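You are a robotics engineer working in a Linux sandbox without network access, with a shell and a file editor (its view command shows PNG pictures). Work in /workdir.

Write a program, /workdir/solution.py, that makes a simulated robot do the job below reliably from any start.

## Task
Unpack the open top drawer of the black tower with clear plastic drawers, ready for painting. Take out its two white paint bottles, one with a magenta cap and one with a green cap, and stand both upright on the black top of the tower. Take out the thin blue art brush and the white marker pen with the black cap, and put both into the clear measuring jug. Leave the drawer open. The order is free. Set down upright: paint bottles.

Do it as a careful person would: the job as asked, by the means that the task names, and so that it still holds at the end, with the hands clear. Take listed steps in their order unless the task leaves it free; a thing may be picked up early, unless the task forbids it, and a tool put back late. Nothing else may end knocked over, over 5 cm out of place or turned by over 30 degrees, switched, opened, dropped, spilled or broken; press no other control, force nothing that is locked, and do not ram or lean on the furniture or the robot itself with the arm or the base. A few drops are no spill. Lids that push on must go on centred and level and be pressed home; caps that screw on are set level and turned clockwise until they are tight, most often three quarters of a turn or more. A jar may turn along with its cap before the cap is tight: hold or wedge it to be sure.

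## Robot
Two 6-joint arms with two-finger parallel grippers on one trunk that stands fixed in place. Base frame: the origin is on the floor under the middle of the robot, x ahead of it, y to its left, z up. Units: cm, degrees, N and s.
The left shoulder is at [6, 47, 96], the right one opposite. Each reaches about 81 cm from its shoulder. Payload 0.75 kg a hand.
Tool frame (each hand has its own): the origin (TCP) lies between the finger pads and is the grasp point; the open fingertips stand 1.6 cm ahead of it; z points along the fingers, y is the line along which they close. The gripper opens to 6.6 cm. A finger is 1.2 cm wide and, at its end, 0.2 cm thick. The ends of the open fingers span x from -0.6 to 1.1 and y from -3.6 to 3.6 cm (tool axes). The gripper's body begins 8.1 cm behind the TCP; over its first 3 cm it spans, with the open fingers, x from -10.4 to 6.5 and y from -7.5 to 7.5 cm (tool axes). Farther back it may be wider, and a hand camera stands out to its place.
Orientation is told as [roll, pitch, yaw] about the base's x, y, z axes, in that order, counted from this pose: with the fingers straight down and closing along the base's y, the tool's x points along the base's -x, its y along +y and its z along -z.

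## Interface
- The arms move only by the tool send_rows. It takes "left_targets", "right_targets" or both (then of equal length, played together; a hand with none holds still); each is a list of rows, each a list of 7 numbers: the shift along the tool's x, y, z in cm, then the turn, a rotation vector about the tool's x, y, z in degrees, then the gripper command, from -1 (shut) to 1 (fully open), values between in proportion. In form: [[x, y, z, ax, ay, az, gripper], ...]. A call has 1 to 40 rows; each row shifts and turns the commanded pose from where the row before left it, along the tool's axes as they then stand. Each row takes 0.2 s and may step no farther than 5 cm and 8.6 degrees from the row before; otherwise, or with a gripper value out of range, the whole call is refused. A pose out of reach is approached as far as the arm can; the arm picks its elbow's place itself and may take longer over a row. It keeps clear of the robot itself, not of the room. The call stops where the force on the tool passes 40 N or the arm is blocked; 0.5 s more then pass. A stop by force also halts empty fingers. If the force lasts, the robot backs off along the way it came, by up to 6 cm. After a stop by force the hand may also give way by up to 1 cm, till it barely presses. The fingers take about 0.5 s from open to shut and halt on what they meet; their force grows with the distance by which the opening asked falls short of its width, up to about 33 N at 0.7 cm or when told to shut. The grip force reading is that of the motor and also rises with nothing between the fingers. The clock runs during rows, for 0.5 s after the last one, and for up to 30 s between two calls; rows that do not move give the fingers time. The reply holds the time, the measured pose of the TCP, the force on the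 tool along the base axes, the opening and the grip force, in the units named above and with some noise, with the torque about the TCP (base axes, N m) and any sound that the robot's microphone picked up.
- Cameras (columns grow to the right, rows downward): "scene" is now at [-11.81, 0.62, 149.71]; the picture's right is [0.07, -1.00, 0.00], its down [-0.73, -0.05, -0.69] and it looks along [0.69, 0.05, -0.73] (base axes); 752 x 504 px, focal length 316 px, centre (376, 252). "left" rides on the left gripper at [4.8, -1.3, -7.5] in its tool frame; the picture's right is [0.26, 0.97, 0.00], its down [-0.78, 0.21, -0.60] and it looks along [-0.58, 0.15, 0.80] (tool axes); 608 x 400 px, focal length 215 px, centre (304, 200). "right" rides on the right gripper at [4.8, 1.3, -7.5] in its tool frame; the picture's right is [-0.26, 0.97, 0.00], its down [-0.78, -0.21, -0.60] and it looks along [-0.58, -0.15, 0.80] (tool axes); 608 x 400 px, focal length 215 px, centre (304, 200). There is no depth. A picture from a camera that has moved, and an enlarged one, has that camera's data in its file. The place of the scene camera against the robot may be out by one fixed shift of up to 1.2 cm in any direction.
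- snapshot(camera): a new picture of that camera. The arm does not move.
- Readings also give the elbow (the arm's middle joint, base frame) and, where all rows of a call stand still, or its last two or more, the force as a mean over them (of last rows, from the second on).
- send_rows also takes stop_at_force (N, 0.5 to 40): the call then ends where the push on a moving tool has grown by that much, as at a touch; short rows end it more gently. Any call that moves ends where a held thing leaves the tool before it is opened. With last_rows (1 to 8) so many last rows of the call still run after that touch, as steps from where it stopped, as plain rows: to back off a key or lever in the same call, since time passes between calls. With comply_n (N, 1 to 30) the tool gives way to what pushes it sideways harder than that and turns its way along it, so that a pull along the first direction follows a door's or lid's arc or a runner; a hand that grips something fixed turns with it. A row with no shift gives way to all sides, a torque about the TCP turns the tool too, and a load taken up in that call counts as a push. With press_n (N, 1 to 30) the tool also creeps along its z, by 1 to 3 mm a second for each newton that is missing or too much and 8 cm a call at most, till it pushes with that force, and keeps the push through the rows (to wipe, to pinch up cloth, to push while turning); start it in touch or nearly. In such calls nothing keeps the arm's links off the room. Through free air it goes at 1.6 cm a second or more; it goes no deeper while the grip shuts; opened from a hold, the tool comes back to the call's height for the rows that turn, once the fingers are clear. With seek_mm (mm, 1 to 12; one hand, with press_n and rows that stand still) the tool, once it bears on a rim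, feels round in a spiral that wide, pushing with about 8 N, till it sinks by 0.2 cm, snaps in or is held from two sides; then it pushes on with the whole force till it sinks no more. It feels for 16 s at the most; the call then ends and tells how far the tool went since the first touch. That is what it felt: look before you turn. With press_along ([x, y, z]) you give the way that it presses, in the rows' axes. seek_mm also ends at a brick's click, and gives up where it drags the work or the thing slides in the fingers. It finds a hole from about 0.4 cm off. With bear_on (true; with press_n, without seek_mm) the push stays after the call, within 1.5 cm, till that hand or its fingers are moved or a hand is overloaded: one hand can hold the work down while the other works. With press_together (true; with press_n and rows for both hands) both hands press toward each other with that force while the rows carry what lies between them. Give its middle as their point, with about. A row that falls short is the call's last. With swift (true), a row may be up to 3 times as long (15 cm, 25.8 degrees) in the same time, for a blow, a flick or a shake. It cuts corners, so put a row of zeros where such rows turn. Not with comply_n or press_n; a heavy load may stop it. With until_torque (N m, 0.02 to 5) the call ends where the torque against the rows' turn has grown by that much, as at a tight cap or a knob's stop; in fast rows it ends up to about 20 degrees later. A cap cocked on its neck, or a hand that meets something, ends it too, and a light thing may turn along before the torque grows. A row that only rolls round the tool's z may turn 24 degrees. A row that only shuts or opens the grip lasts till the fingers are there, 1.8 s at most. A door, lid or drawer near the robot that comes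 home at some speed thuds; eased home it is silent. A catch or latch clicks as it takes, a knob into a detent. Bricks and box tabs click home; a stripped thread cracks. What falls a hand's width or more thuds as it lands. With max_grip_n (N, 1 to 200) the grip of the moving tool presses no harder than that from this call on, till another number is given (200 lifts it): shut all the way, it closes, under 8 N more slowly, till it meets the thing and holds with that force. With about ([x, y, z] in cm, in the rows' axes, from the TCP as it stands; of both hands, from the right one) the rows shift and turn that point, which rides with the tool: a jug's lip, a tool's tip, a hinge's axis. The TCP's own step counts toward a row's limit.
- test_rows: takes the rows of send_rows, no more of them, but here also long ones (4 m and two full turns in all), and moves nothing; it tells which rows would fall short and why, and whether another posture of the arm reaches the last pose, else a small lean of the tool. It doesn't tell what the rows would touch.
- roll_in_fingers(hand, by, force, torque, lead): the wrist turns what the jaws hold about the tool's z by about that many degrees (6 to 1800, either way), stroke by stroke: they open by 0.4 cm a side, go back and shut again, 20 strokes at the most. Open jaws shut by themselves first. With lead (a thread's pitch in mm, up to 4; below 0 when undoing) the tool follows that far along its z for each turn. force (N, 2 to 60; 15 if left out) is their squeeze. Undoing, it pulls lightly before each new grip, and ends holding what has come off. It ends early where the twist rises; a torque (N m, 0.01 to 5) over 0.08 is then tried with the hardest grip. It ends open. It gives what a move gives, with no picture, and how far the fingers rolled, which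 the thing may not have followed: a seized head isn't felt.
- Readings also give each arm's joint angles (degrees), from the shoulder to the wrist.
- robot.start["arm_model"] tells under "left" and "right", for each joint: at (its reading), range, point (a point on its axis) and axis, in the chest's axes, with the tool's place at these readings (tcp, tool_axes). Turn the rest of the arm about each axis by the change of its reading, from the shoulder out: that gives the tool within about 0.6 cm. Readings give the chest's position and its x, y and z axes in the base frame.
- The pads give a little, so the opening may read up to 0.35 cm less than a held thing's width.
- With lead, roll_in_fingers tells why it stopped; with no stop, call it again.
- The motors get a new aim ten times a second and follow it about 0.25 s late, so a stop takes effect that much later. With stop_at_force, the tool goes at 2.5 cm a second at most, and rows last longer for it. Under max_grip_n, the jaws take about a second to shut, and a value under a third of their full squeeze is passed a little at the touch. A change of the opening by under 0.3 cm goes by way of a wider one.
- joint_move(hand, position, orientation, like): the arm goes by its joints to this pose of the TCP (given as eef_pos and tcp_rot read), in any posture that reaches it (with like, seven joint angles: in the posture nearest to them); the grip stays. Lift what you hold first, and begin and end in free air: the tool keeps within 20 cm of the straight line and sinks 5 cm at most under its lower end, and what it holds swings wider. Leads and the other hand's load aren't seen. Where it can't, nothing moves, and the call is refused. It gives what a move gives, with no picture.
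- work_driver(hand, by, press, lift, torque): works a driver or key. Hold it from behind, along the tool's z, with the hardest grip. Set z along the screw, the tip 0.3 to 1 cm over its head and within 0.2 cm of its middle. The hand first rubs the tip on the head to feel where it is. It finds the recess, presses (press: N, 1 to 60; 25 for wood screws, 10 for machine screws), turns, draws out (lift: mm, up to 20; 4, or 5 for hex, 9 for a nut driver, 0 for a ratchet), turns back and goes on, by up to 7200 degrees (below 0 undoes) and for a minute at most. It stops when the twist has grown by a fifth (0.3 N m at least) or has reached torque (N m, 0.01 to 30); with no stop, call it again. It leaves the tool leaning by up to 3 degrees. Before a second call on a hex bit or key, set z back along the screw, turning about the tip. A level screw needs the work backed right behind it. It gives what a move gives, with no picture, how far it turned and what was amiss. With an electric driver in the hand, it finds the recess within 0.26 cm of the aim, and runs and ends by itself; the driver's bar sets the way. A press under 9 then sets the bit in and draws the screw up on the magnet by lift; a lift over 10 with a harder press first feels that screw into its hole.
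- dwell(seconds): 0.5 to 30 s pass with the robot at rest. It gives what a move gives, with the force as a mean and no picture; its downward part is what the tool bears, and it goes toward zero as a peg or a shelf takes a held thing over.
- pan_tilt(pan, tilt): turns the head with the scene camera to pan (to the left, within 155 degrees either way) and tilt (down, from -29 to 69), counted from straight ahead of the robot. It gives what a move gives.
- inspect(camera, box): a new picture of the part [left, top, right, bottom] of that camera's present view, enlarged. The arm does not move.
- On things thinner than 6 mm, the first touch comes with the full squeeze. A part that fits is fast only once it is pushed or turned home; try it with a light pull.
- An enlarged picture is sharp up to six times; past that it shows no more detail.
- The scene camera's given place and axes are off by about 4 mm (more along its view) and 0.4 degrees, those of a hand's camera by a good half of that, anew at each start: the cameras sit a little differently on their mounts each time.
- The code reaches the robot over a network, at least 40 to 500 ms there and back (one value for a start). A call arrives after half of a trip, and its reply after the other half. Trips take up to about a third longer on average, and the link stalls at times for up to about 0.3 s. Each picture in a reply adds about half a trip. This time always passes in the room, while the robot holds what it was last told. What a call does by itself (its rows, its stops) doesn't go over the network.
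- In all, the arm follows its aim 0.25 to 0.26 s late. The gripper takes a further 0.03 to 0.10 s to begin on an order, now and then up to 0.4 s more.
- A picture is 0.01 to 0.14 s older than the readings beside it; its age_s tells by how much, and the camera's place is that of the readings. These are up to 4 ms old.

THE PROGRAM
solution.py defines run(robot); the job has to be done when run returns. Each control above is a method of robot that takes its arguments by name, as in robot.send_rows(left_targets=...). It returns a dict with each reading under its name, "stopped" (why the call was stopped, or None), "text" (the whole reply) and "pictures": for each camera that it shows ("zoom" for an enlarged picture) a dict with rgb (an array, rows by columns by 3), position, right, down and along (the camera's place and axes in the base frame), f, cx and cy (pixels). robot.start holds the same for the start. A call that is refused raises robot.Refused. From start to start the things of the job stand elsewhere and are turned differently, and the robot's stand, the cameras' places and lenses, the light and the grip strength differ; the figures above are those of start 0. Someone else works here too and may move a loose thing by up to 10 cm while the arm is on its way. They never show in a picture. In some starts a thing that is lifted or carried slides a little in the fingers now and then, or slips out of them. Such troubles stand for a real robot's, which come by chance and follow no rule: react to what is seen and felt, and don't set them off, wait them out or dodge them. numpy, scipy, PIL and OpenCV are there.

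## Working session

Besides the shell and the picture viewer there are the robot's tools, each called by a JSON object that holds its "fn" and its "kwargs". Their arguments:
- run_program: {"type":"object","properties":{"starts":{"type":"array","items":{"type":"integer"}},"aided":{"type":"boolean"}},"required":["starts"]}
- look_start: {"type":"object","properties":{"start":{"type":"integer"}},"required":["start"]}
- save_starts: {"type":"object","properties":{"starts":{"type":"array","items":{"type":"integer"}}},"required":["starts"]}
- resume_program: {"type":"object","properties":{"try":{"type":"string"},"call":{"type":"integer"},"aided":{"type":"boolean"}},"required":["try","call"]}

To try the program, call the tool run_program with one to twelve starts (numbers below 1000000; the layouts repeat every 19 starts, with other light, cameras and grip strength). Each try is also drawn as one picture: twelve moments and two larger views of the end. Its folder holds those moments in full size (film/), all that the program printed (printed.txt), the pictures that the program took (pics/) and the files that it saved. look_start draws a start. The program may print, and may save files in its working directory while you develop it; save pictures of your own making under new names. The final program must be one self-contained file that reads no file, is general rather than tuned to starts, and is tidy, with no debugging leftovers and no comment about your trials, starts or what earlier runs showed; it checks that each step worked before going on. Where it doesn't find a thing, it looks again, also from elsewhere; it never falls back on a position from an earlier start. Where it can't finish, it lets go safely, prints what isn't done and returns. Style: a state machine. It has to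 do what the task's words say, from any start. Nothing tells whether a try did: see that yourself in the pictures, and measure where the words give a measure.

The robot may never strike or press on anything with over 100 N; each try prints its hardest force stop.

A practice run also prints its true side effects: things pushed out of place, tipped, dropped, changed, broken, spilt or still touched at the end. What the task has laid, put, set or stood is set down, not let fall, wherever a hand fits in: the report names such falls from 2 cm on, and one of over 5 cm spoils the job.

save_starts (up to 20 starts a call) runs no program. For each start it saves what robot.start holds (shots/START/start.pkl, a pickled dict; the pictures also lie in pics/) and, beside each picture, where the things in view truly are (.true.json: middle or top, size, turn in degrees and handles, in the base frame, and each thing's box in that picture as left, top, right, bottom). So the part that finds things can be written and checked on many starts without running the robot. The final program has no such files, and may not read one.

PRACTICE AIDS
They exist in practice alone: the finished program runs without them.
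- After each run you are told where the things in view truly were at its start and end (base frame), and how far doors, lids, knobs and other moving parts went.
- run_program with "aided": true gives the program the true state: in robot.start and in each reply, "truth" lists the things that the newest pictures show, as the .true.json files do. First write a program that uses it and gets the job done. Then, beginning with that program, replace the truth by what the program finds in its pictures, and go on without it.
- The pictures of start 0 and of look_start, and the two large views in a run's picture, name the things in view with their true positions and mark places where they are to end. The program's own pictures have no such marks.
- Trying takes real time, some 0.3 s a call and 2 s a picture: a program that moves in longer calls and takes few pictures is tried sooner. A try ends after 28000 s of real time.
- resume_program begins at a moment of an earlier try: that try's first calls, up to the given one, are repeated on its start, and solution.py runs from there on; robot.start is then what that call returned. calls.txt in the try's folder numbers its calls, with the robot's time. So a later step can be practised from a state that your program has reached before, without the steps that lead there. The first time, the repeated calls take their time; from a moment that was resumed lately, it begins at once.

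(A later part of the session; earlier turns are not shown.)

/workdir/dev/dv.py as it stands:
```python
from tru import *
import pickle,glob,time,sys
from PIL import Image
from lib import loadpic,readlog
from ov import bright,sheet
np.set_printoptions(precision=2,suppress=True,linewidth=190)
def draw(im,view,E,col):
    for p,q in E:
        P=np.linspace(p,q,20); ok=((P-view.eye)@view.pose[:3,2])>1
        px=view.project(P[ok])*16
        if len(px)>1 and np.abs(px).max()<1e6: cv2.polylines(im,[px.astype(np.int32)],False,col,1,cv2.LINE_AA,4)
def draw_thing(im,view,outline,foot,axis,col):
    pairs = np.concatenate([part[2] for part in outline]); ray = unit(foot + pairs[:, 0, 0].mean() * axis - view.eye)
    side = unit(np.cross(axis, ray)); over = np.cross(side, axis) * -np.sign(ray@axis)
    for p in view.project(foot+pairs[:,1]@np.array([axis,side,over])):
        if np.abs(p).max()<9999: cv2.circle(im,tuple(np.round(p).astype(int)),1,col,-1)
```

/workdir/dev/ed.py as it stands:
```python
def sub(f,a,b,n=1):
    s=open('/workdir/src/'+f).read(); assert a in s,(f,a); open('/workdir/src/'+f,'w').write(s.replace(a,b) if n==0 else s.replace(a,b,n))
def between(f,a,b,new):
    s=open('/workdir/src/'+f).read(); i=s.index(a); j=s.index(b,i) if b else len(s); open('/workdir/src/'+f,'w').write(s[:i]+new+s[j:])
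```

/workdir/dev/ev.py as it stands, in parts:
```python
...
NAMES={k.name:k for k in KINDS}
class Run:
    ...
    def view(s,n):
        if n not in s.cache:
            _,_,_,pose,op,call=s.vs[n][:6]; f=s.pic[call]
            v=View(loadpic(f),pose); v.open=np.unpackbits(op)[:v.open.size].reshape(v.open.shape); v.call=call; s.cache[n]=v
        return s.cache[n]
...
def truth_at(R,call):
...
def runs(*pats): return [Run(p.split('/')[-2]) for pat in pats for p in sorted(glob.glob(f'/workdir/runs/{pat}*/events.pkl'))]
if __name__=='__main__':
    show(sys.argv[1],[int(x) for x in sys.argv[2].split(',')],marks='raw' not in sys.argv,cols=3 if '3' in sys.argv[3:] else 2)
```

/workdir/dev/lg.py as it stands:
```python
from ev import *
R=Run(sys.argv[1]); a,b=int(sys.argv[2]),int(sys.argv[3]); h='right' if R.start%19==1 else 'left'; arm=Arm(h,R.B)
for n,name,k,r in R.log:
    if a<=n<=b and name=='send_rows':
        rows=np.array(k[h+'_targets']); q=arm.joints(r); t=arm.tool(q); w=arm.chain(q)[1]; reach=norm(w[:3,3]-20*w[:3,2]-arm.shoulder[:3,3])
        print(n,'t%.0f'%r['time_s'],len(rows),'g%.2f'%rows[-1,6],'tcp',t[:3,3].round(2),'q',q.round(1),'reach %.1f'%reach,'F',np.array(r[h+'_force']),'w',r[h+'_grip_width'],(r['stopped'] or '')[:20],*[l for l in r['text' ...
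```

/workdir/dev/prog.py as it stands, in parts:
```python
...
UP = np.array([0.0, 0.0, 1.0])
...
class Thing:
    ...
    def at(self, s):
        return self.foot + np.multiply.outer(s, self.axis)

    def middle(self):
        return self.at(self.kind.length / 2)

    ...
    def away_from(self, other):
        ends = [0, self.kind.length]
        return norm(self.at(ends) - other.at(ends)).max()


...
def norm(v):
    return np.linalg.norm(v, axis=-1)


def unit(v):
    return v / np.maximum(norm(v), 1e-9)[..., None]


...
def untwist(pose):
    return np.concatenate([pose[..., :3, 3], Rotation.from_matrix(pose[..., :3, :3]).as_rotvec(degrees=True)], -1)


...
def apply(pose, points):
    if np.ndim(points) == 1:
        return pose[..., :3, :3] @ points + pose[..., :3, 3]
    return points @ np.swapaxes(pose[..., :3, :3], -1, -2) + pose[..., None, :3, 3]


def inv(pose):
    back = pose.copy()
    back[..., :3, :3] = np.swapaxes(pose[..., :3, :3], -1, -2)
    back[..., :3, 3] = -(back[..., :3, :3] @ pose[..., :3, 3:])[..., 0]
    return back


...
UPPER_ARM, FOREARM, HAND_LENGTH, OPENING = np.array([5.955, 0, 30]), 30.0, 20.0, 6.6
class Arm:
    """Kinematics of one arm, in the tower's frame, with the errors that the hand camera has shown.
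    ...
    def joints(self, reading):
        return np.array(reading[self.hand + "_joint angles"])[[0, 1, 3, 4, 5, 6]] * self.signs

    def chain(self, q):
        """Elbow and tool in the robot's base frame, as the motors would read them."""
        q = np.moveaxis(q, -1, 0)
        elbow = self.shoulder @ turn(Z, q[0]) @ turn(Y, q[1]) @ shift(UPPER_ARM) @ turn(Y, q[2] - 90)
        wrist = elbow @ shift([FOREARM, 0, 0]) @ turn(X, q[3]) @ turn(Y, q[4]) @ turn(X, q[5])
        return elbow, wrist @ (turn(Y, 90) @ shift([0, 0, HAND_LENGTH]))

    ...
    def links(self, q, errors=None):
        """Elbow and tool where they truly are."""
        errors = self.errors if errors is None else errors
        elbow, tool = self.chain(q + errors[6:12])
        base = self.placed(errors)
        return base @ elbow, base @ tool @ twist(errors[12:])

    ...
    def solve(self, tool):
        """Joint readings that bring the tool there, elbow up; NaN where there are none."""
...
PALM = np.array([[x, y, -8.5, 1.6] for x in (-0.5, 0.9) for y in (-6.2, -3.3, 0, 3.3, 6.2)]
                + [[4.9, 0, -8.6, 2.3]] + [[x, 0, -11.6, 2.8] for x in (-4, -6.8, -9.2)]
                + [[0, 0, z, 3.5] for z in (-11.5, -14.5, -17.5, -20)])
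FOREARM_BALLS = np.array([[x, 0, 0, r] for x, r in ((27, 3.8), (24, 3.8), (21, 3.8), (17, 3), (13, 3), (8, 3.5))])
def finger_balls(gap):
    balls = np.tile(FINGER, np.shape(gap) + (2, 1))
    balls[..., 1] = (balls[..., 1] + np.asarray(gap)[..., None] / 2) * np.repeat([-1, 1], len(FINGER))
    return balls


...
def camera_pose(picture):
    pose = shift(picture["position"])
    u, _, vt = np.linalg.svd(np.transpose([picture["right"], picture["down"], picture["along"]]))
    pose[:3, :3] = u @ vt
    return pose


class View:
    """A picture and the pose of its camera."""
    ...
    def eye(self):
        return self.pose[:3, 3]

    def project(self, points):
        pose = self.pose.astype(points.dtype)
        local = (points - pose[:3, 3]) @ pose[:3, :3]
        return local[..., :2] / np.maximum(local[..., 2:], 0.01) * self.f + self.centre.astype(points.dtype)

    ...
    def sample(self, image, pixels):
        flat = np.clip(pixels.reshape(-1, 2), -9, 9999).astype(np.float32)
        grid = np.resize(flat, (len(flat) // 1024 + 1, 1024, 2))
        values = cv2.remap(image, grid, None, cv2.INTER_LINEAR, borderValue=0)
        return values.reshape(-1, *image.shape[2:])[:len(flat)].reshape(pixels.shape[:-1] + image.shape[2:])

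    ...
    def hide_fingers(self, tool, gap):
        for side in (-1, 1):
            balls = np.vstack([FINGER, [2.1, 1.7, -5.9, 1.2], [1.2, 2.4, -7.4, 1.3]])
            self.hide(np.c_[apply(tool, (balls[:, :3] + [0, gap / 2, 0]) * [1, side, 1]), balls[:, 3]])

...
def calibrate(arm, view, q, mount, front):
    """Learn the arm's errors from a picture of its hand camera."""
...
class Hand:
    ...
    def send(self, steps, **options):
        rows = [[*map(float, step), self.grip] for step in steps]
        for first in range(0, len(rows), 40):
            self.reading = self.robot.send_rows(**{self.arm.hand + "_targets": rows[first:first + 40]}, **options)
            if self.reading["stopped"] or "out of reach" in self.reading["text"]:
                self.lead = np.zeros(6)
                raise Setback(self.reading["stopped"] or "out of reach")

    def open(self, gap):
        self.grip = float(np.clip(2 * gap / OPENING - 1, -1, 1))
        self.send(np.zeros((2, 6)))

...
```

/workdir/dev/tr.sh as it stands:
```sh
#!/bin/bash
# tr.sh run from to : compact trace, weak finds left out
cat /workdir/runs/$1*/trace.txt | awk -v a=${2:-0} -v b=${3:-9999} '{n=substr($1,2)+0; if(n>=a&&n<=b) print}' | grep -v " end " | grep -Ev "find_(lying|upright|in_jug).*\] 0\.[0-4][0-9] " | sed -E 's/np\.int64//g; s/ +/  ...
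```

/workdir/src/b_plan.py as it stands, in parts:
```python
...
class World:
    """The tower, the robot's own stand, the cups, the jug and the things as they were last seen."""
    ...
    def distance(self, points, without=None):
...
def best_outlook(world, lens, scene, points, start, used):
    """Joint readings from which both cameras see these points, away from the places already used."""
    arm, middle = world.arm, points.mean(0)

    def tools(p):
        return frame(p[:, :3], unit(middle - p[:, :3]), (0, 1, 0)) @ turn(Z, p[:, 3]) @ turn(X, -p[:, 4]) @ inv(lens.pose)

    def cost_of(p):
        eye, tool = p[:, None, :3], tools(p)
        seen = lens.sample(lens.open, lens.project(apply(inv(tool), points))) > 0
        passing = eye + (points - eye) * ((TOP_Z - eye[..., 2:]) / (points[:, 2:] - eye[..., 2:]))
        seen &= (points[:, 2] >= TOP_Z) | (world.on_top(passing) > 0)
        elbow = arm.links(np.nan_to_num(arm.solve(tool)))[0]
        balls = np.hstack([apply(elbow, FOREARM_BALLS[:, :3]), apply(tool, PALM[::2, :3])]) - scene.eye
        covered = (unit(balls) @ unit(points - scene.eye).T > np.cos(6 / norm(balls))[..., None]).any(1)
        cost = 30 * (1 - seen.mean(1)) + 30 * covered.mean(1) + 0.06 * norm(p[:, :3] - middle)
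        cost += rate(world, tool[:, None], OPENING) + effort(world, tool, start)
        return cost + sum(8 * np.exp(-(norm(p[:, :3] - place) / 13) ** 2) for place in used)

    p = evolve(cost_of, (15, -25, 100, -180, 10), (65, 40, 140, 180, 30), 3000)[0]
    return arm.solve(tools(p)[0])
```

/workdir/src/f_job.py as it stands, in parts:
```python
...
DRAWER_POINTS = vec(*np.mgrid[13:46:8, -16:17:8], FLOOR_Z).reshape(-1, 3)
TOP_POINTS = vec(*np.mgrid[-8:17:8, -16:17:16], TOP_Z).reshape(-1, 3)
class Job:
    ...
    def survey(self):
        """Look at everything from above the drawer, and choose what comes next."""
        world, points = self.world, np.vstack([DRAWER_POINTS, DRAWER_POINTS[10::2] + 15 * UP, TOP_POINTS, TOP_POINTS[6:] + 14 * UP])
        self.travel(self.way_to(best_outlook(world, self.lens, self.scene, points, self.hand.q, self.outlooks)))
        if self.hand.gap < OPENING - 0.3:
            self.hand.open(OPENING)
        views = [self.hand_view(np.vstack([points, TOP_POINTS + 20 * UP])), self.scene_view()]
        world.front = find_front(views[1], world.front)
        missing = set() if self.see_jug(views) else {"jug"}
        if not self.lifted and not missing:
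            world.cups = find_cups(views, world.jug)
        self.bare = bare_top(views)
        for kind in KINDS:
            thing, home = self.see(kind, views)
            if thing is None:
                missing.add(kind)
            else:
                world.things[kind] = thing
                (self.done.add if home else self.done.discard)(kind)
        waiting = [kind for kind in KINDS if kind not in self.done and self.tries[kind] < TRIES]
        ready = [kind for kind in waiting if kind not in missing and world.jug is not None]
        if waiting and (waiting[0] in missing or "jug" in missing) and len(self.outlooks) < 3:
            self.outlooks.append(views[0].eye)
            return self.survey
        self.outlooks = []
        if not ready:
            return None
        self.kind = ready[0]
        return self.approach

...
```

View /workdir/runs/011_start5/film.png

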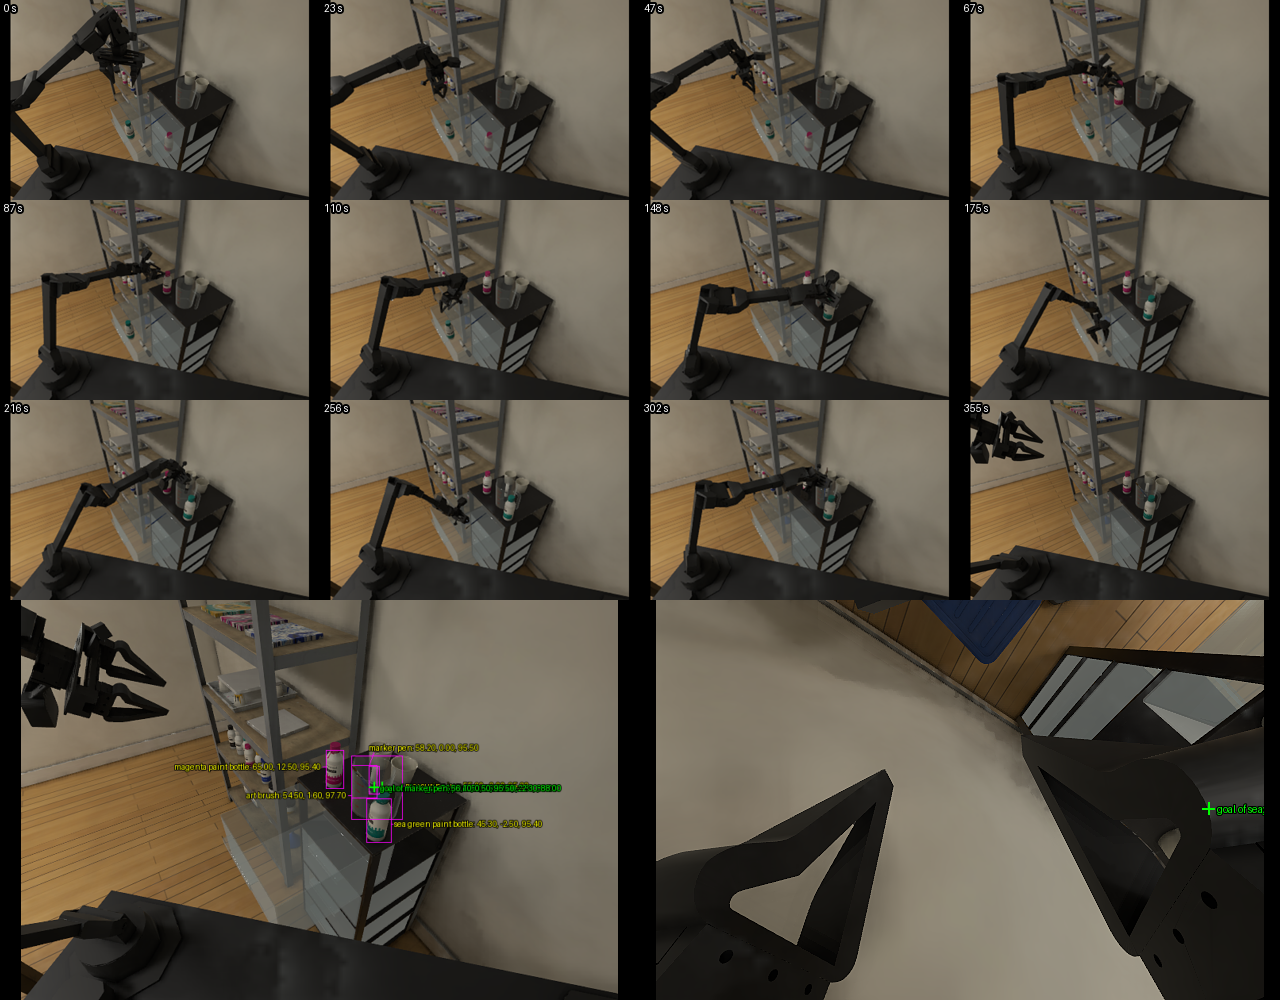

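```bash
cd /workdir/dev; ./tr.sh 011_start5 0 60 | cut -c1-130; python3 lg.py 011_start5 4 16; grep find_in_jug ../runs/011_start*/trace.txt | cut -c9-140; python3 ev.py 011_start5 36,37,38,42 raw
```

```text
[0] == locate None
[1] find_jug jug [0] 0.85 [8.64 4.88 88.] [(90)]
[1] find_upright cup 88.0 [0] 0.79 [-8.63 1.13 88.] 
[1] find_upright cup 88.0 [0] 0.66 [-8.74 -9.87 88.] 
[1] == survey None
[3] calibrate 27.0 [0.46 0.54 0.27 -3.98 1.31 2.54]
[4] find_jug jug [1, 2] 0.84 [8.4 4.74 88.] [(90)]
[4] find_upright cup 88.0 [1, 2] 0.68 [-8.7 1.08 88.] 
[4] find_upright cup 88.0 [1, 2] 0.67 [-8.79 -9.94 88.] 
[4] find_upright magenta 66.5 [1, 2] 0.55 [26.34 14.65 66.5] 
[4] find_lying green p 66.5 [1, 2] 0.59 [43.04 -2.22 69.1] [-0.3 -0.95 0.]
[4] find_upright green p 66.5 [1, 2] 0.90 [41.77 -5.79 66.5] 
[4] find_lying marker 66.5 [1, 2] 0.89 [38.52 0.01 67.45] [-0.03 1. 0.]
[4] find_lying art bru 66.5 [1, 2] 0.94 [10.15 -10.34 66.95] [0.98 0.2 0.]
[4] == approach magenta
[4] best_grasp [1. 14.3 55. 0.78 0.42 2.34] cost 3.8
[6] == take_aim magenta
[7] calibrate 1.4 [0.61 -0.06 0.24 0.22 2.11 0.22]
[7] find_near magenta [3] 0.67 [24.64 15.06 67.1] 
[7] == take magenta
[9] PRINT take: stopped in row 3 (left hand): the force on the tool passed its limit at 40 N (the readings are from after the stop
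[9] == recover magenta
[9] == survey magenta
[12] calibrate 30.1 [0.08 -0.05 0.11 0.69 0.97 -0.39]
[13] find_jug jug [4, 5] 0.79 [8.44 4.79 88.] [(90)]
[13] find_upright cup 88.0 [4, 5] 0.74 [-8.63 1.14 88.] 
[13] find_upright cup 88.0 [4, 5] 0.65 [-8.77 -9.89 88.] 
[13] find_upright magenta 66.5 [4, 5] 0.54 [26.28 14.56 66.5] 
[13] find_lying green p 66.5 [4, 5] 0.60 [43.04 -2.19 69.1] [-0.3 -0.95 0.]
[13] find_upright green p 66.5 [4, 5] 0.86 [41.62 -5.76 66.5] 
[13] find_lying marker 66.5 [4, 5] 0.86 [38.54 -0.03 67.45] [-0.02 1. 0.]
[13] find_lying art bru 66.5 [4, 5] 0.95 [10.19 -10.35 66.95] [0.98 0.21 0.]
[13] == approach magenta
[13] best_grasp [1. 14.3 71. 0.71 0.42 2.4] cost 3.7
[15] == take_aim magenta
[16] calibrate 2.2 [0.36 -0.23 0.34 0.82 0.82 -0.26]
[16] find_near magenta [6] 0.69 [25.62 14.57 66.72] 
[16] == take magenta
[21] == carry magenta
[21] best_put [0.74 -0.62 -20.33 -0.51 0.34 0.57] cost 1.0
[22] == check_load magenta
[23] calibrate 0.5 [0.17 -0.12 -0.01 0.31 0.38 -0.51]
[24] find_held magenta [7, 8] 0.55 [24.35 0.28 91.62] [-0.04 0.04 1.]
[24] find_jug jug [7, 8] 0.73 [8.49 4.79 88.] [(90)]
[24] == carry magenta
[24] best_put [0.74 -0.62 -20.33 0.08 -0.29 0.59] cost 0.9
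[25] == check_load magenta
[26] calibrate 0.9 [-0.1 -0.05 0.02 0.17 -0.17 0.06]
[27] find_held magenta [9, 10] 0.53 [11.65 -9.6 91.73] [0.02 -0.01 1.]
[27] find_jug jug [9, 10] 0.74 [8.48 4.77 88.] [(90)]
[27] == set_down magenta
[31] touch True from 105.14 to 102.56 tips 101.59 foot [11.18 -9.6 88.03]
[35] == survey magenta
[38] calibrate 31.3 [-0.08 -0.12 0.14 0.48 -0.33 0.17]
[39] find_jug jug [11, 12] 0.80 [8.76 4.95 88.] [(90)]
[39] find_lying magenta 88.0 [11, 12] 0.73 [8.5 -13.11 90.6] [-0.6 -0.8 0.]
[39] find_upright magenta 88.0 [11, 12] 0.93 [11.3 -9.59 88.] 
[39] find_lying green p 66.5 [11, 12] 0.59 [42.92 -2.27 69.1] [-0.3 -0.96 0.]
[39] find_upright green p 66.5 [11, 12] 0.80 [41.68 -5.7 66.5] 
[39] find_lying marker 66.5 [11, 12] 0.61 [38.52 0.31 67.45] [-0.04 1. 0.]
[39] find_lying art bru 66.5 [11, 12] 0.91 [10.06 -10.34 66.95] [0.98 0.22 0.]
[39] == approach green
[39] best_grasp [1. 14.3 47. 0.62 -0.86 3.4] cost 4.1
[42] == take_aim green
[43] calibrate 3.8 [0.09 -0.33 -0.12 0.47 0.1 -0.21]
[43] find_near green p [13] 0.50 [42.41 -5.82 66.04] 
[43] == take green
[48] == carry green
[48] best_put [0.93 0.93 13.19 -0.16 -0.07 0.1] cost 3.9
[49] == check_load green
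[50] calibrate 5.0 [0.04 -0. 0.05 0.05 0.41 0.26]
[51] find_held green p [14, 15] 0.54 [24.73 5.91 90.84] [-0.09 -0.04 1.]
[51] find_jug jug [14, 15] 0.68 [8.78 4.89 88.] [(90)]
[51] == carry green
[51] best_put [0.93 0.93 13.68 -0.16 -0.68 2.71] cost 3.6
[52] == check_load green
[53] calibrate 4.8 [0.03 -0.21 -0.09 0.17 -0.19 0.14]
[54] find_held green p [16, 17] 0.58 [17.03 15.1 92.39] [-0.08 -0.01 1.]
[54] find_jug jug [16, 17] 0.28 [10.06 -12.99 88.] [(170), (86), (60)]
[54] find_upright magenta 88.0 [16, 17] 0.82 [11.15 -9.46 88.] 
[54] == set_down green
[58] touch True from 104.28 to 101.73 tips 100.31 foot [14.77 14.92 88.01]
5 t23 2 g0.65 tcp [ 43.52  -0.43 108.88] q [-28.   -7.1  93.1  -6.4  86.8  22.5] reach 45.8 F [11.1 -7.2  5.8] w 5.41 
6 t28 18 g0.65 tcp [27.18 10.41 85.83] q [-28.8  41.2  85.4 -60.7  73.4 117.8] reach 48.3 F [-13.5   7.8   5. ] w 5.41 
8 t31 8 g0.65 tcp [25.04 12.73 84.38] q [-31.5  45.8  81.3 -64.8  72.1 118. ] reach 49.6 F [-12.5  12.9   6.9] w 5.41 
9 t32 6 g0.65 tcp [25.01 12.56 84.22] q [-31.3  46.1  81.1 -64.8  72.2 120.3] reach 49.7 F [-0.4  2.9  0.1] w 5.41 stopped in row 3 (le
10 t38 21 g0.65 tcp [ 44.61  -7.17 108.35] q [ -8.3  -1.8  90.6 -22.7  91.1  47.1] reach 46.6 F [15.7 -3.1  3.7] w 5.41 
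11 t40 2 g1.00 tcp [ 44.68  -7.15 108.34] q [ -8.3  -1.8  90.6 -22.6  91.3  47. ] reach 46.6 F [ 8.2 -1.1 -0.4] w 6.59 
14 t47 2 g0.67 tcp [ 44.72  -7.13 108.46] q [ -8.3  -2.   90.6 -22.6  91.3  47. ] reach 46.6 F [10.  -1.7  2.5] w 5.5 
15 t52 18 g0.67 tcp [26.74  8.68 85.49] q [-23.9  49.7  82.9 -75.1  84.5 129.5] reach 49.1 F [-8.6  5.3  6.1] w 5.5 
011_start5/trace.txt:[96]    find_in_jug marker  [27, 28] 0.45 [ 12.78   2.02 100.07] [-0.47  0.16 -0.87]
011_start5/trace.txt:[127]    find_in_jug marker  [36, 37] 0.41 [  4.83   1.7  101.31] [ 0.23  0.24 -0.94]
011_start5/trace.txt:[127]    find_in_jug art bru [36, 37] 0.29 [ 4.5   5.55 88.04] [ 0.54 -0.02  0.84]
011_start5/trace.txt:[130]    find_in_jug marker  [38, 39] 0.49 [12.15  1.23 99.99] [-0.42  0.24 -0.88]
011_start5/trace.txt:[130]    find_in_jug art bru [38, 39] 0.33 [ 4.6   4.23 89.02] [0.57 0.04 0.82]
011_start5/trace.txt:[133]    find_in_jug marker  [40, 41] 0.43 [ 5.35  6.6  89.54] [ 0.   -0.38  0.93]
011_start5/trace.txt:[133]    find_in_jug art bru [40, 41] 0.39 [ 5.02  5.21 89.25] [0.57 0.06 0.82]
011_start5/trace.txt:[136]    find_in_jug marker  [42, 43] 0.40 [  4.93   2.2  101.71] [ 0.23  0.21 -0.95]
011_start5/trace.txt:[136]    find_in_jug art bru [42, 43] 0.35 [ 4.99  5.38 89.07] [0.56 0.04 0.83]
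011_start6/trace.txt:[83]    find_in_jug marker  [24, 25] 0.63 [  5.11  -0.54 100.88] [ 0.26  0.12 -0.96]
011_start6/trace.txt:[110]    find_in_jug marker  [33, 34] 0.59 [  5.35  -1.03 100.66] [ 0.21  0.13 -0.97]
011_start6/trace.txt:[110]    find_in_jug art bru [33, 34] 0.61 [  1.4    3.03 109.04] [ 0.46 -0.09 -0.88]
```

```bash
cd /workdir/dev; python3 ev.py 011_start5 1,2,3,6,36,37,38,42 raw; python3 -c "
from ev import *
R=Run('011_start5')
for n in (4,7,8,9,13,16,20):
    T,j,c=truth_at(R,n); print(n,T[MAGENTA].foot,T[MAGENTA].axis,T[MAGENTA].n)
print(R.log[8][3]['text'][:900])
"
```

```text
4 [26.23 14.64 66.5 ] [0. 0. 1.] 4
7 [26.23 14.64 66.5 ] [0. 0. 1.] 7
8 [26.23 14.64 66.5 ] [0. 0. 1.] 8
9 [26.23 14.64 66.5 ] [0. 0. 1.] 9
13 [26.23 14.64 66.5 ] [0. 0. 1.] 13
16 [26.23 14.64 66.5 ] [0. 0. 1.] 16
20 [26.53 14.79 68.7 ] [-0.02 -0.02  1.  ] 20
time_s: 30.7
left_eef_pos: [39.31, 6.37, 84.43]
left_tcp_rot: [-8.4, -59.1, -111.7]
left_force: [-12.5, 12.9, 6.9]
left_ft_torque: [-0.33, -0.21, 0.41]
left_grip_width: 5.41
left_grasp_force: 0.1
left_joint angles: [31.5, 45.8, 0.0, 81.3, 64.8, 72.1, -118.0]
left_elbow: [27.81, 33.61, 112.64]
right_eef_pos: [30.01, -46.99, 115.85]
right_tcp_rot: [0.2, 0.5, -0.2]
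right_force: [-0.5, 0.5, 0.1]
right_ft_torque: [-0.04, -0.01, -0.07]
right_grip_width: 6.61
right_grasp_force: 0.1
right_joint angles: [-0.1, -19.2, 0.0, 90.7, 0.2, 109.1, 0.1]
right_elbow: [1.78, -46.79, 126.2]
left joints allow a turn about the tool's z of: [50.0, -290.0]
chest position: [-0.01, 0.02, 95.99]
chest axes: [[1.0, 0.0, 0.0002], [0.0, 1.0, -0.0002], [-0.0002, 0.0002, 1.0]]
head pan, tilt: [11.9, 42.2]
```

View /workdir/v/a.png

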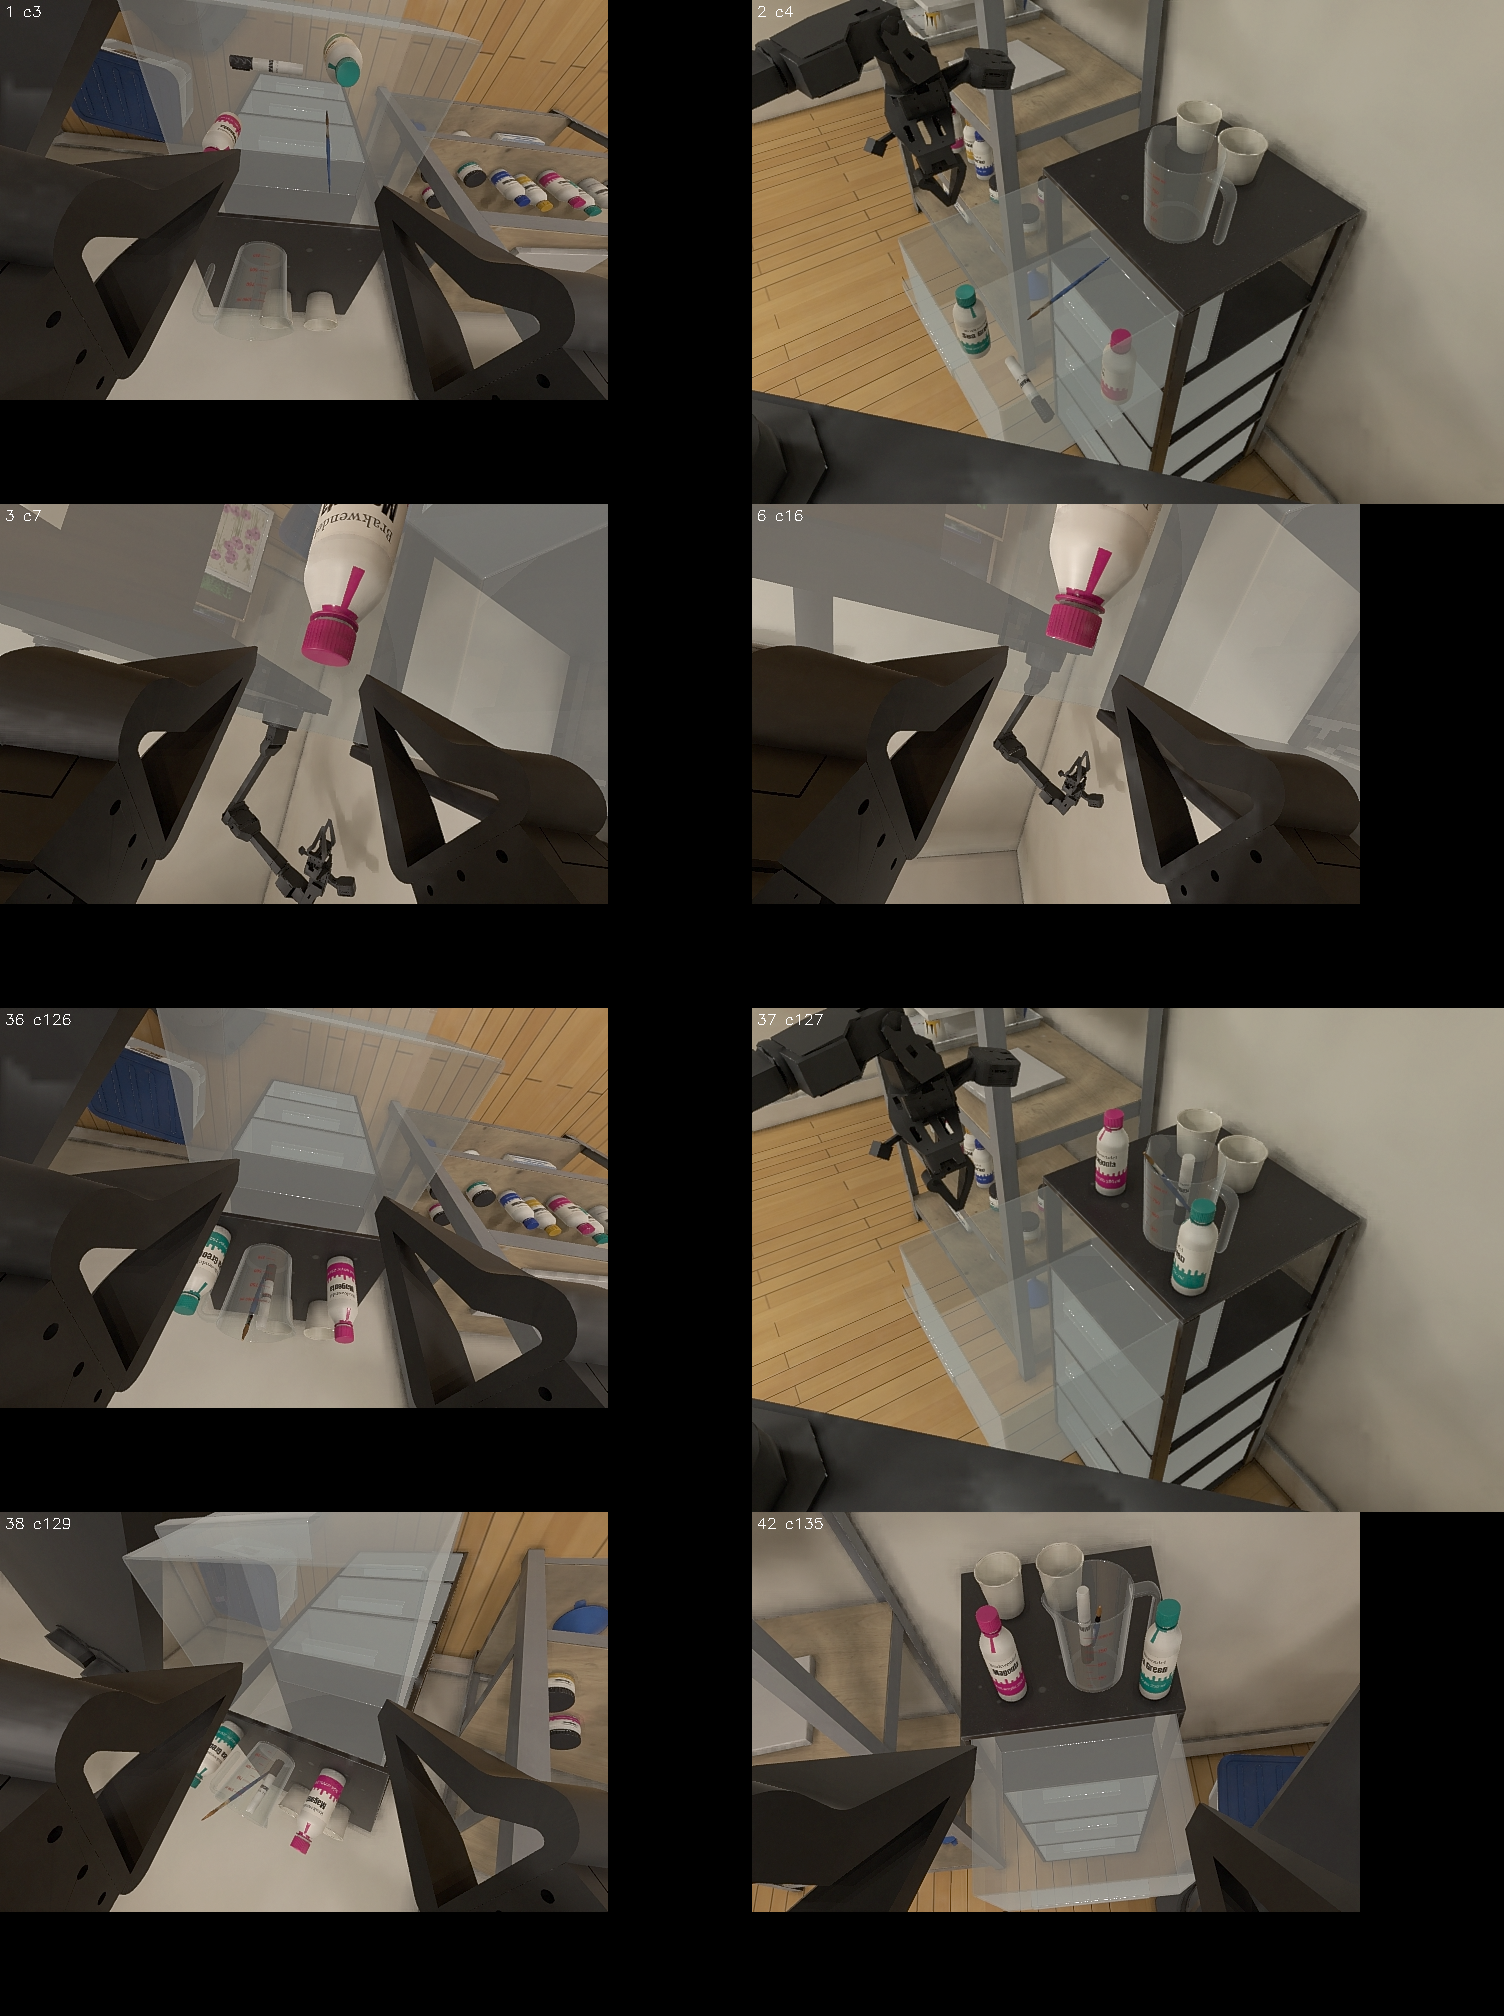

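```bash
cd /workdir/dev; cat > t_near_what.py <<'EOF'
from ev import *
np.set_printoptions(precision=2,suppress=True,linewidth=170)
R=Run(sys.argv[1]); h='right' if R.start%19==1 else 'left'
for call in map(int,sys.argv[2:]):
    st=[e for e in R.ev if e[1]=='state' and e[0]<=call][-1]
    arm=Arm(h,st[10]); arm.errors=st[9]; r=[l for l in R.log if l[0]==call][0][3]; q=arm.joints(r)
    w=World(arm,47.2); T,j,c=truth_at(R,call); w.cups=c; 
    if j: w.jug,w.handles=j[0],[j[1]]
    el,tool=arm.links(q); print(call,'errors',arm.errors,'\n tool',tool[:3,3],'z',tool[:3,2],'x',tool[:3,0],'y',tool[:3,1],'F',R.B[:3,:3]@r[h+'_force'],'T',R.B[:3,:3]@r[h+'_ft_torque'])
    for name,pose,b in (('fore',el,FOREARM_BALLS),('palm',tool,PALM),('fing',tool,finger_balls(r[h+'_grip_width']))):
        p=apply(pose,b[:,:3]); d=w.distance(p)-b[:,3]
        for i in np.argsort(d)[:2]: print('  ',name,b[i],p[i],'%.2f'%d[i])
EOF
python3 t_near_what.py 011_start5 8 9 17 18
```

```text
8 errors [ 0.4   0.18 -0.35 -0.18  0.01  0.   -0.08  0.13 -0.02  2.26 -1.27  0.86  0.19 -0.04 -0.04 -1.43  1.52  1.52] 
 tool [25.31 13.13 83.65] z [-0.21  0.79 -0.57] x [ 0.15 -0.55 -0.82] y [-0.96 -0.26 -0.  ] F [17.96 -0.28  6.9 ] T [0.08 0.38 0.41]
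   fore [27.   0.   0.   3.8] [31.46 -2.45 96.57] 10.91
   fore [21.   0.   0.   3.8] [ 36.16  -1.35 100.13] 13.46
   palm [ 0.9  6.2 -8.5  1.6] [21.28  4.27 87.76] 0.18
   palm [-0.5  6.2 -8.5  1.6] [21.07  5.05 88.91] 0.21
   fing [-0.95  3.91 -3.5   1.2 ] [22.14  9.85 86.42] 1.49
   fing [-1.25  4.   -5.3   1.3 ] [22.39  8.57 87.7 ] 1.59
9 errors [ 0.4   0.18 -0.35 -0.18  0.01  0.   -0.08  0.13 -0.02  2.26 -1.27  0.86  0.19 -0.04 -0.04 -1.43  1.52  1.52] 
 tool [25.28 12.95 83.49] z [-0.21  0.79 -0.57] x [ 0.12 -0.56 -0.82] y [-0.97 -0.24  0.03] F [ 2.33 -1.77  0.1 ] T [-0.59  1.07  1.22]
   fore [27.   0.   0.   3.8] [31.43 -2.63 96.4 ] 10.79
   fore [21.   0.   0.   3.8] [36.13 -1.51 99.97] 13.36
   palm [ 0.9  6.2 -8.5  1.6] [21.2   4.2  87.78] 0.10
   palm [-0.5  6.2 -8.5  1.6] [21.03  4.99 88.93] 0.19
   fing [-0.95  3.91 -3.5   1.2 ] [22.13  9.76 86.38] 1.48
   fing [-1.25  4.   -5.3   1.3 ] [22.39  8.48 87.66] 1.59
17 errors [ 0.34  0.54 -0.25 -0.06 -0.02 -0.08 -0.46  0.28  0.09  3.92 -1.48  0.54  0.16 -0.03 -0.03 -0.15  1.33  1.08] 
 tool [26.06 12.34 83.05] z [-0.23  0.92 -0.33] x [ 0.08 -0.32 -0.94] y [-0.97 -0.25 -0.  ] F [11.81  1.91  6.5 ] T [ 0.16 -0.05 -0.37]
   fore [27.   0.   0.   3.8] [32.74 -5.4  91.4 ] 9.48
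   fore [21.   0.   0.   3.8] [36.9  -4.11 95.52] 9.63
   palm [-0.5  6.2 -8.5  1.6] [21.99  3.18 86.3 ] 0.96
   palm [ 0.9  6.2 -8.5  1.6] [22.11  2.74 84.98] 1.64
   fing [-1.25  4.05 -5.3   1.3 ] [23.27  6.88 85.96] 2.58
   fing [-0.95  3.95 -3.5   1.2 ] [22.97  8.46 85.09] 2.71
18 errors [ 0.34  0.54 -0.25 -0.06 -0.02 -0.08 -0.46  0.28  0.09  3.92 -1.48  0.54  0.16 -0.03 -0.03 -0.15  1.33  1.08] 
 tool [25.74 14.64 81.  ] z [-0.23  0.92 -0.33] x [ 0.08 -0.32 -0.95] y [-0.97 -0.24 -0.  ] F [16.05  3.32  7.8 ] T [ 0.1  -0.03 -0.29]
   fore [21.   0.   0.   3.8] [36.34 -2.2  93.67] 8.96
   fore [27.   0.   0.   3.8] [32.28 -3.26 89.38] 9.06
   palm [-0.5  6.2 -8.5  1.6] [21.63  5.5  84.21] 1.83
   palm [ 0.9  6.2 -8.5  1.6] [21.75  5.05 82.89] 3.00
   fing [ 0.2  -2.9   1.3   0.35] [28.28 16.48 80.4 ] 0.97
   fing [-0.35 -3.25  0.    0.5 ] [28.87 15.55 81.34] 1.75
```

```bash
cd /workdir/dev; cat > t_cal2.py <<'EOF'
from ev import *
import prog
np.set_printoptions(precision=1,suppress=True,linewidth=170)
def hand_views(R):
    h='right' if R.start%19==1 else 'left'; out=[]
    near={e[4][0]:e for e in R.ev if e[1]=='find' and e[2]=='find_near'}
    for n,e in R.vs.items():
        call=e[5]; l=[l for l in R.log if l[0]==call]
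        if l and l[0][2].get('camera')==h:
            prev=[x for x in R.log if x[0]<call and x[1]=='send_rows'][-1][3]
            out.append((call,n,prev,near.get(n)))
    return h,sorted(out,key=lambda x:x[0])
def miss(R,call,e,v,pose):
    "angle between where the thing was seen and where it truly is, with this camera pose"
    k=NAMES[e[3]]; T=truth_at(R,call)[0].get(k)
    if T is None: return np.nan
    f=Thing(k,e[5][1],e[5][2]); s=14.3 if k.bottle else k.length/2
    if f.away_from(T)>4 and k.bottle or norm(f.middle()-T.middle())>4: return np.nan
    a=unit(apply(inv(v.pose),f.at(s))); b=apply(inv(pose),T.at(s))
    return norm(np.cross(a,b))
if __name__=='__main__':
  tot=[]
  for R in runs(*sys.argv[1:]):
    h,V=hand_views(R); base=[e for e in R.ev if e[1]=='state'][0][10]; res={}
    def go(least,passes,only=None):
        arm=Arm(h,base); out=[]
        for p in range(passes):
            out=[]
            for call,n,r,e in V:
                v=R.view(n); q=arm.joints(r); mount=inv(arm.chain(q)[1])@camera_pose(v.picture); w=copy(v)
                if passes==1: arm.doubt=arm.doubt+np.diag(np.repeat([0,0,.1,.3,.05,.3],3)**2)
                keep=arm.errors,arm.doubt
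                if p==0 and (passes==1 or e is None):
                    s,x=calibrate(arm,w,q,mount,47.2)
                    if s<least: arm.errors,arm.doubt=keep
                if e is not None: out.append(miss(R,call,e,v,arm.tool(q)@mount))
        return np.array(out)
    a=[go(0,1),go(4,1),go(10,1),go(4,2)]; print(R.run,*a,flush=True); tot.append(np.array(a))
  t=np.hstack(tot); print(np.sqrt(np.nanmean(t**2,1)).round(2).tolist(),np.nanmax(t,1))
EOF
time python3 t_cal2.py 008 009 011
```

```text
008_start0 [0.7 0.4 0.4 3.1 0.5] [0.7 0.4 0.4 3.1 0.5] [1.1 0.5 0.4 3.1 0.5] [0.3 0.3 0.5 3.1 0.4]
009_start1 [0.5 0.4 nan nan nan 0.3 0.3 0.3] [0.5 0.4 nan nan nan 0.3 0.3 0.3] [0.5 0.7 nan nan nan 0.3 0.3 0.3] [0.4 0.4 nan nan nan 0.4 0.4 0.2]
009_start2 [0.1 0.2 0.1 0.2 0.1 0.4 0.3] [0.1 0.2 0.2 0.2 0.2 0.4 0.3] [0.5 0.5 0.3 0.5 0.2 0.4 0.3] [0.1 0.2 0.1 0.2 0.1 0.6 0.4]
009_start3 [0.1 0.5 0.6 0.4 0.6 0.5 0.4 0.3 0.4] [0.1 0.6 0.6 0.2 0.6 0.3 0.4 0.3 0.4] [1.  1.  1.3 0.9 1.1 0.6 0.7 0.3 0.4] [0.1 0.4 0.6 0.3 0.5 0.3 0.3 0.5 0.4]
009_start4 [0.3 0.4 0.3 0.1 0.4 0.3 0.5] [0.3 0.4 0.3 0.1 0.4 0.3 0.5] [0.2 0.8 0.6 0.1 0.4 0.3 0.5] [0.1 0.6 0.5 0.  0.5 0.3 0.3]
011_start5 [1.6 0.7 0.1 0.6 0.3] [2.2 1.4 0.6 0.6 0.3] [2.2 1.4 0.6 0.6 0.1] [0.3 0.2 0.1 0.8 0.2]
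011_start6 [0.7 0.2 0.3 1. ] [0.7 0.2 0.3 0.9] [1.7 0.6 0.3 0.9] [0.3 0.4 0.4 1. ]
[0.68, 0.75, 0.89, 0.62] [3.1 3.1 3.1 3.1]
real	1m28.978s
user	2m28.151s
sys	0m2.831s
```

```bash
cd /workdir/dev; python3 - <<'EOF'
from ed import *
sub('b_plan.py','''        elbow = arm.links(np.nan_to_num(arm.solve(tool)))[0]
        balls = np.hstack([apply(elbow, FOREARM_BALLS[:, :3]), apply(tool, PALM[::2, :3])]) - scene.eye''','''        q = np.nan_to_num(arm.solve(tool))
        balls = np.hstack([apply(arm.links(q)[0], FOREARM_BALLS[:, :3]), apply(tool, PALM[::2, :3])]) - scene.eye''')
sub('b_plan.py','''        return cost + sum(8 * np.exp(-(norm(p[:, :3] - place) / 13) ** 2) for place in used)''','''        for other in used:
            cost += 8 * np.exp(-(norm((tool - arm.tool(other))[:, :3, 3]) / 13) ** 2) + 8 * np.exp(-((q[:, 5] - other[5]) / 70) ** 2)
        return cost''')
sub('b_plan.py',"away from the places already used","unlike the readings already used")
sub('f_job.py',"self.outlooks.append(views[0].eye)","self.outlooks.append(self.hand.q)")
EOF
python3 build.py; cat > t_out.py <<'EOF'
from ev import *
np.set_printoptions(precision=1,suppress=True,linewidth=170)
points = np.vstack([DRAWER_POINTS, DRAWER_POINTS[10::2] + 15 * UP, TOP_POINTS, TOP_POINTS[6:] + 14 * UP])
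for run in ('011_start5','009_start1'):
    R=Run(run); h='right' if R.start%19==1 else 'left'; arm=Arm(h,R.B); w=World(arm,47.2); st=pickle.load(open(f'/workdir/shots/{R.start}/start.pkl','rb'))
    q=arm.joints(st); pic=st['pictures'][h]; lens=View(pic,inv(arm.chain(q)[1])@camera_pose(pic)); lens.hide_fingers(np.eye(4),OPENING)
    scene=View(st['pictures']['scene'],R.B@camera_pose(st['pictures']['scene']))
    tests=[e for e in R.ev if e[1]=='state' and e[2] in('take','set_down')]; tq=[arm.solve(e[8]) for e in tests]; tq=[x for x in tq if np.isfinite(x).all()]
    def slope(q): return np.array([untwist(inv(arm.tool(q)@lens.pose)@arm.links(q,s)[1]@lens.pose) for s in .01*np.eye(18)]).T/.01
    D=arm.doubt; used=[]
    for k in range(4):
        q=best_outlook(w,lens,scene,points,q,used); used.append(q); S=slope(q)
        D=np.linalg.inv(np.linalg.inv(D)+S.T@np.diag(np.repeat([1/.2**2,1/.3**2],3))@S)
        tool=arm.tool(q); seen=lens.sample(lens.open,lens.project(apply(inv(tool),points)))>0
        print(run,q,tool[:3,3],'seen %.2f'%seen.mean(),'rot doubt',np.array([np.sqrt(np.trace((slope(x)@D@slope(x).T)[3:,3:])) for x in tq]))
EOF
python3 t_out.py
```

```text
1422 lines
011_start5 [-33.4  -5.8  89.5  -3.5  89.1  15.9] [ 42.6   1.7 109.9] seen 1.00 rot doubt [2.7 2.9 2.2 3.4 1.6 2.8 3.2 2.3 3. ]
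011_start5 [  15.6    3.    78.4  -50.3   83.9 -134.3] [ 43.8 -20.8 117.9] seen 1.00 rot doubt [0.9 1.1 1.  1.1 0.8 0.9 0.7 1.  0.9]
011_start5 [-80.6 -13.6  76.4  44.5  87.9 152.2] [ 42.7  15.1 127.9] seen 1.00 rot doubt [0.6 0.6 0.6 0.6 0.5 0.5 0.4 0.6 0.4]
011_start5 [-113.    16.7   93.2   36.8  102.8  -76.6] [54.1 33.8 99.6] seen 1.00 rot doubt [0.5 0.5 0.5 0.4 0.4 0.5 0.4 0.5 0.4]
009_start1 [ 30.1 -18.   81.1  12.8  88.1  84.4] [ 21.5  23.1 122.9] seen 1.00 rot doubt [2.  3.2 1.1 1.4 1.6 1.2 0.9 1.  3.4]
009_start1 [ 99.2 -15.1 161.4 -82.1  73.4 -84.8] [19.7 32.8 95.3] seen 0.90 rot doubt [1.  1.2 0.8 0.8 0.7 0.7 0.7 0.6 0.8]
009_start1 [  94.    45.    62.5  -62.5  101.9 -163.8] [49.8 35.  96.6] seen 0.94 rot doubt [0.6 0.9 0.5 0.6 0.6 0.5 0.6 0.5 0.7]
009_start1 [ 88.  -34.1  74.5 -40.2 113.  161.8] [ 14.1  36.7 131.9] seen 0.98 rot doubt [0.5 0.8 0.5 0.5 0.5 0.5 0.5 0.5 0.6]
```

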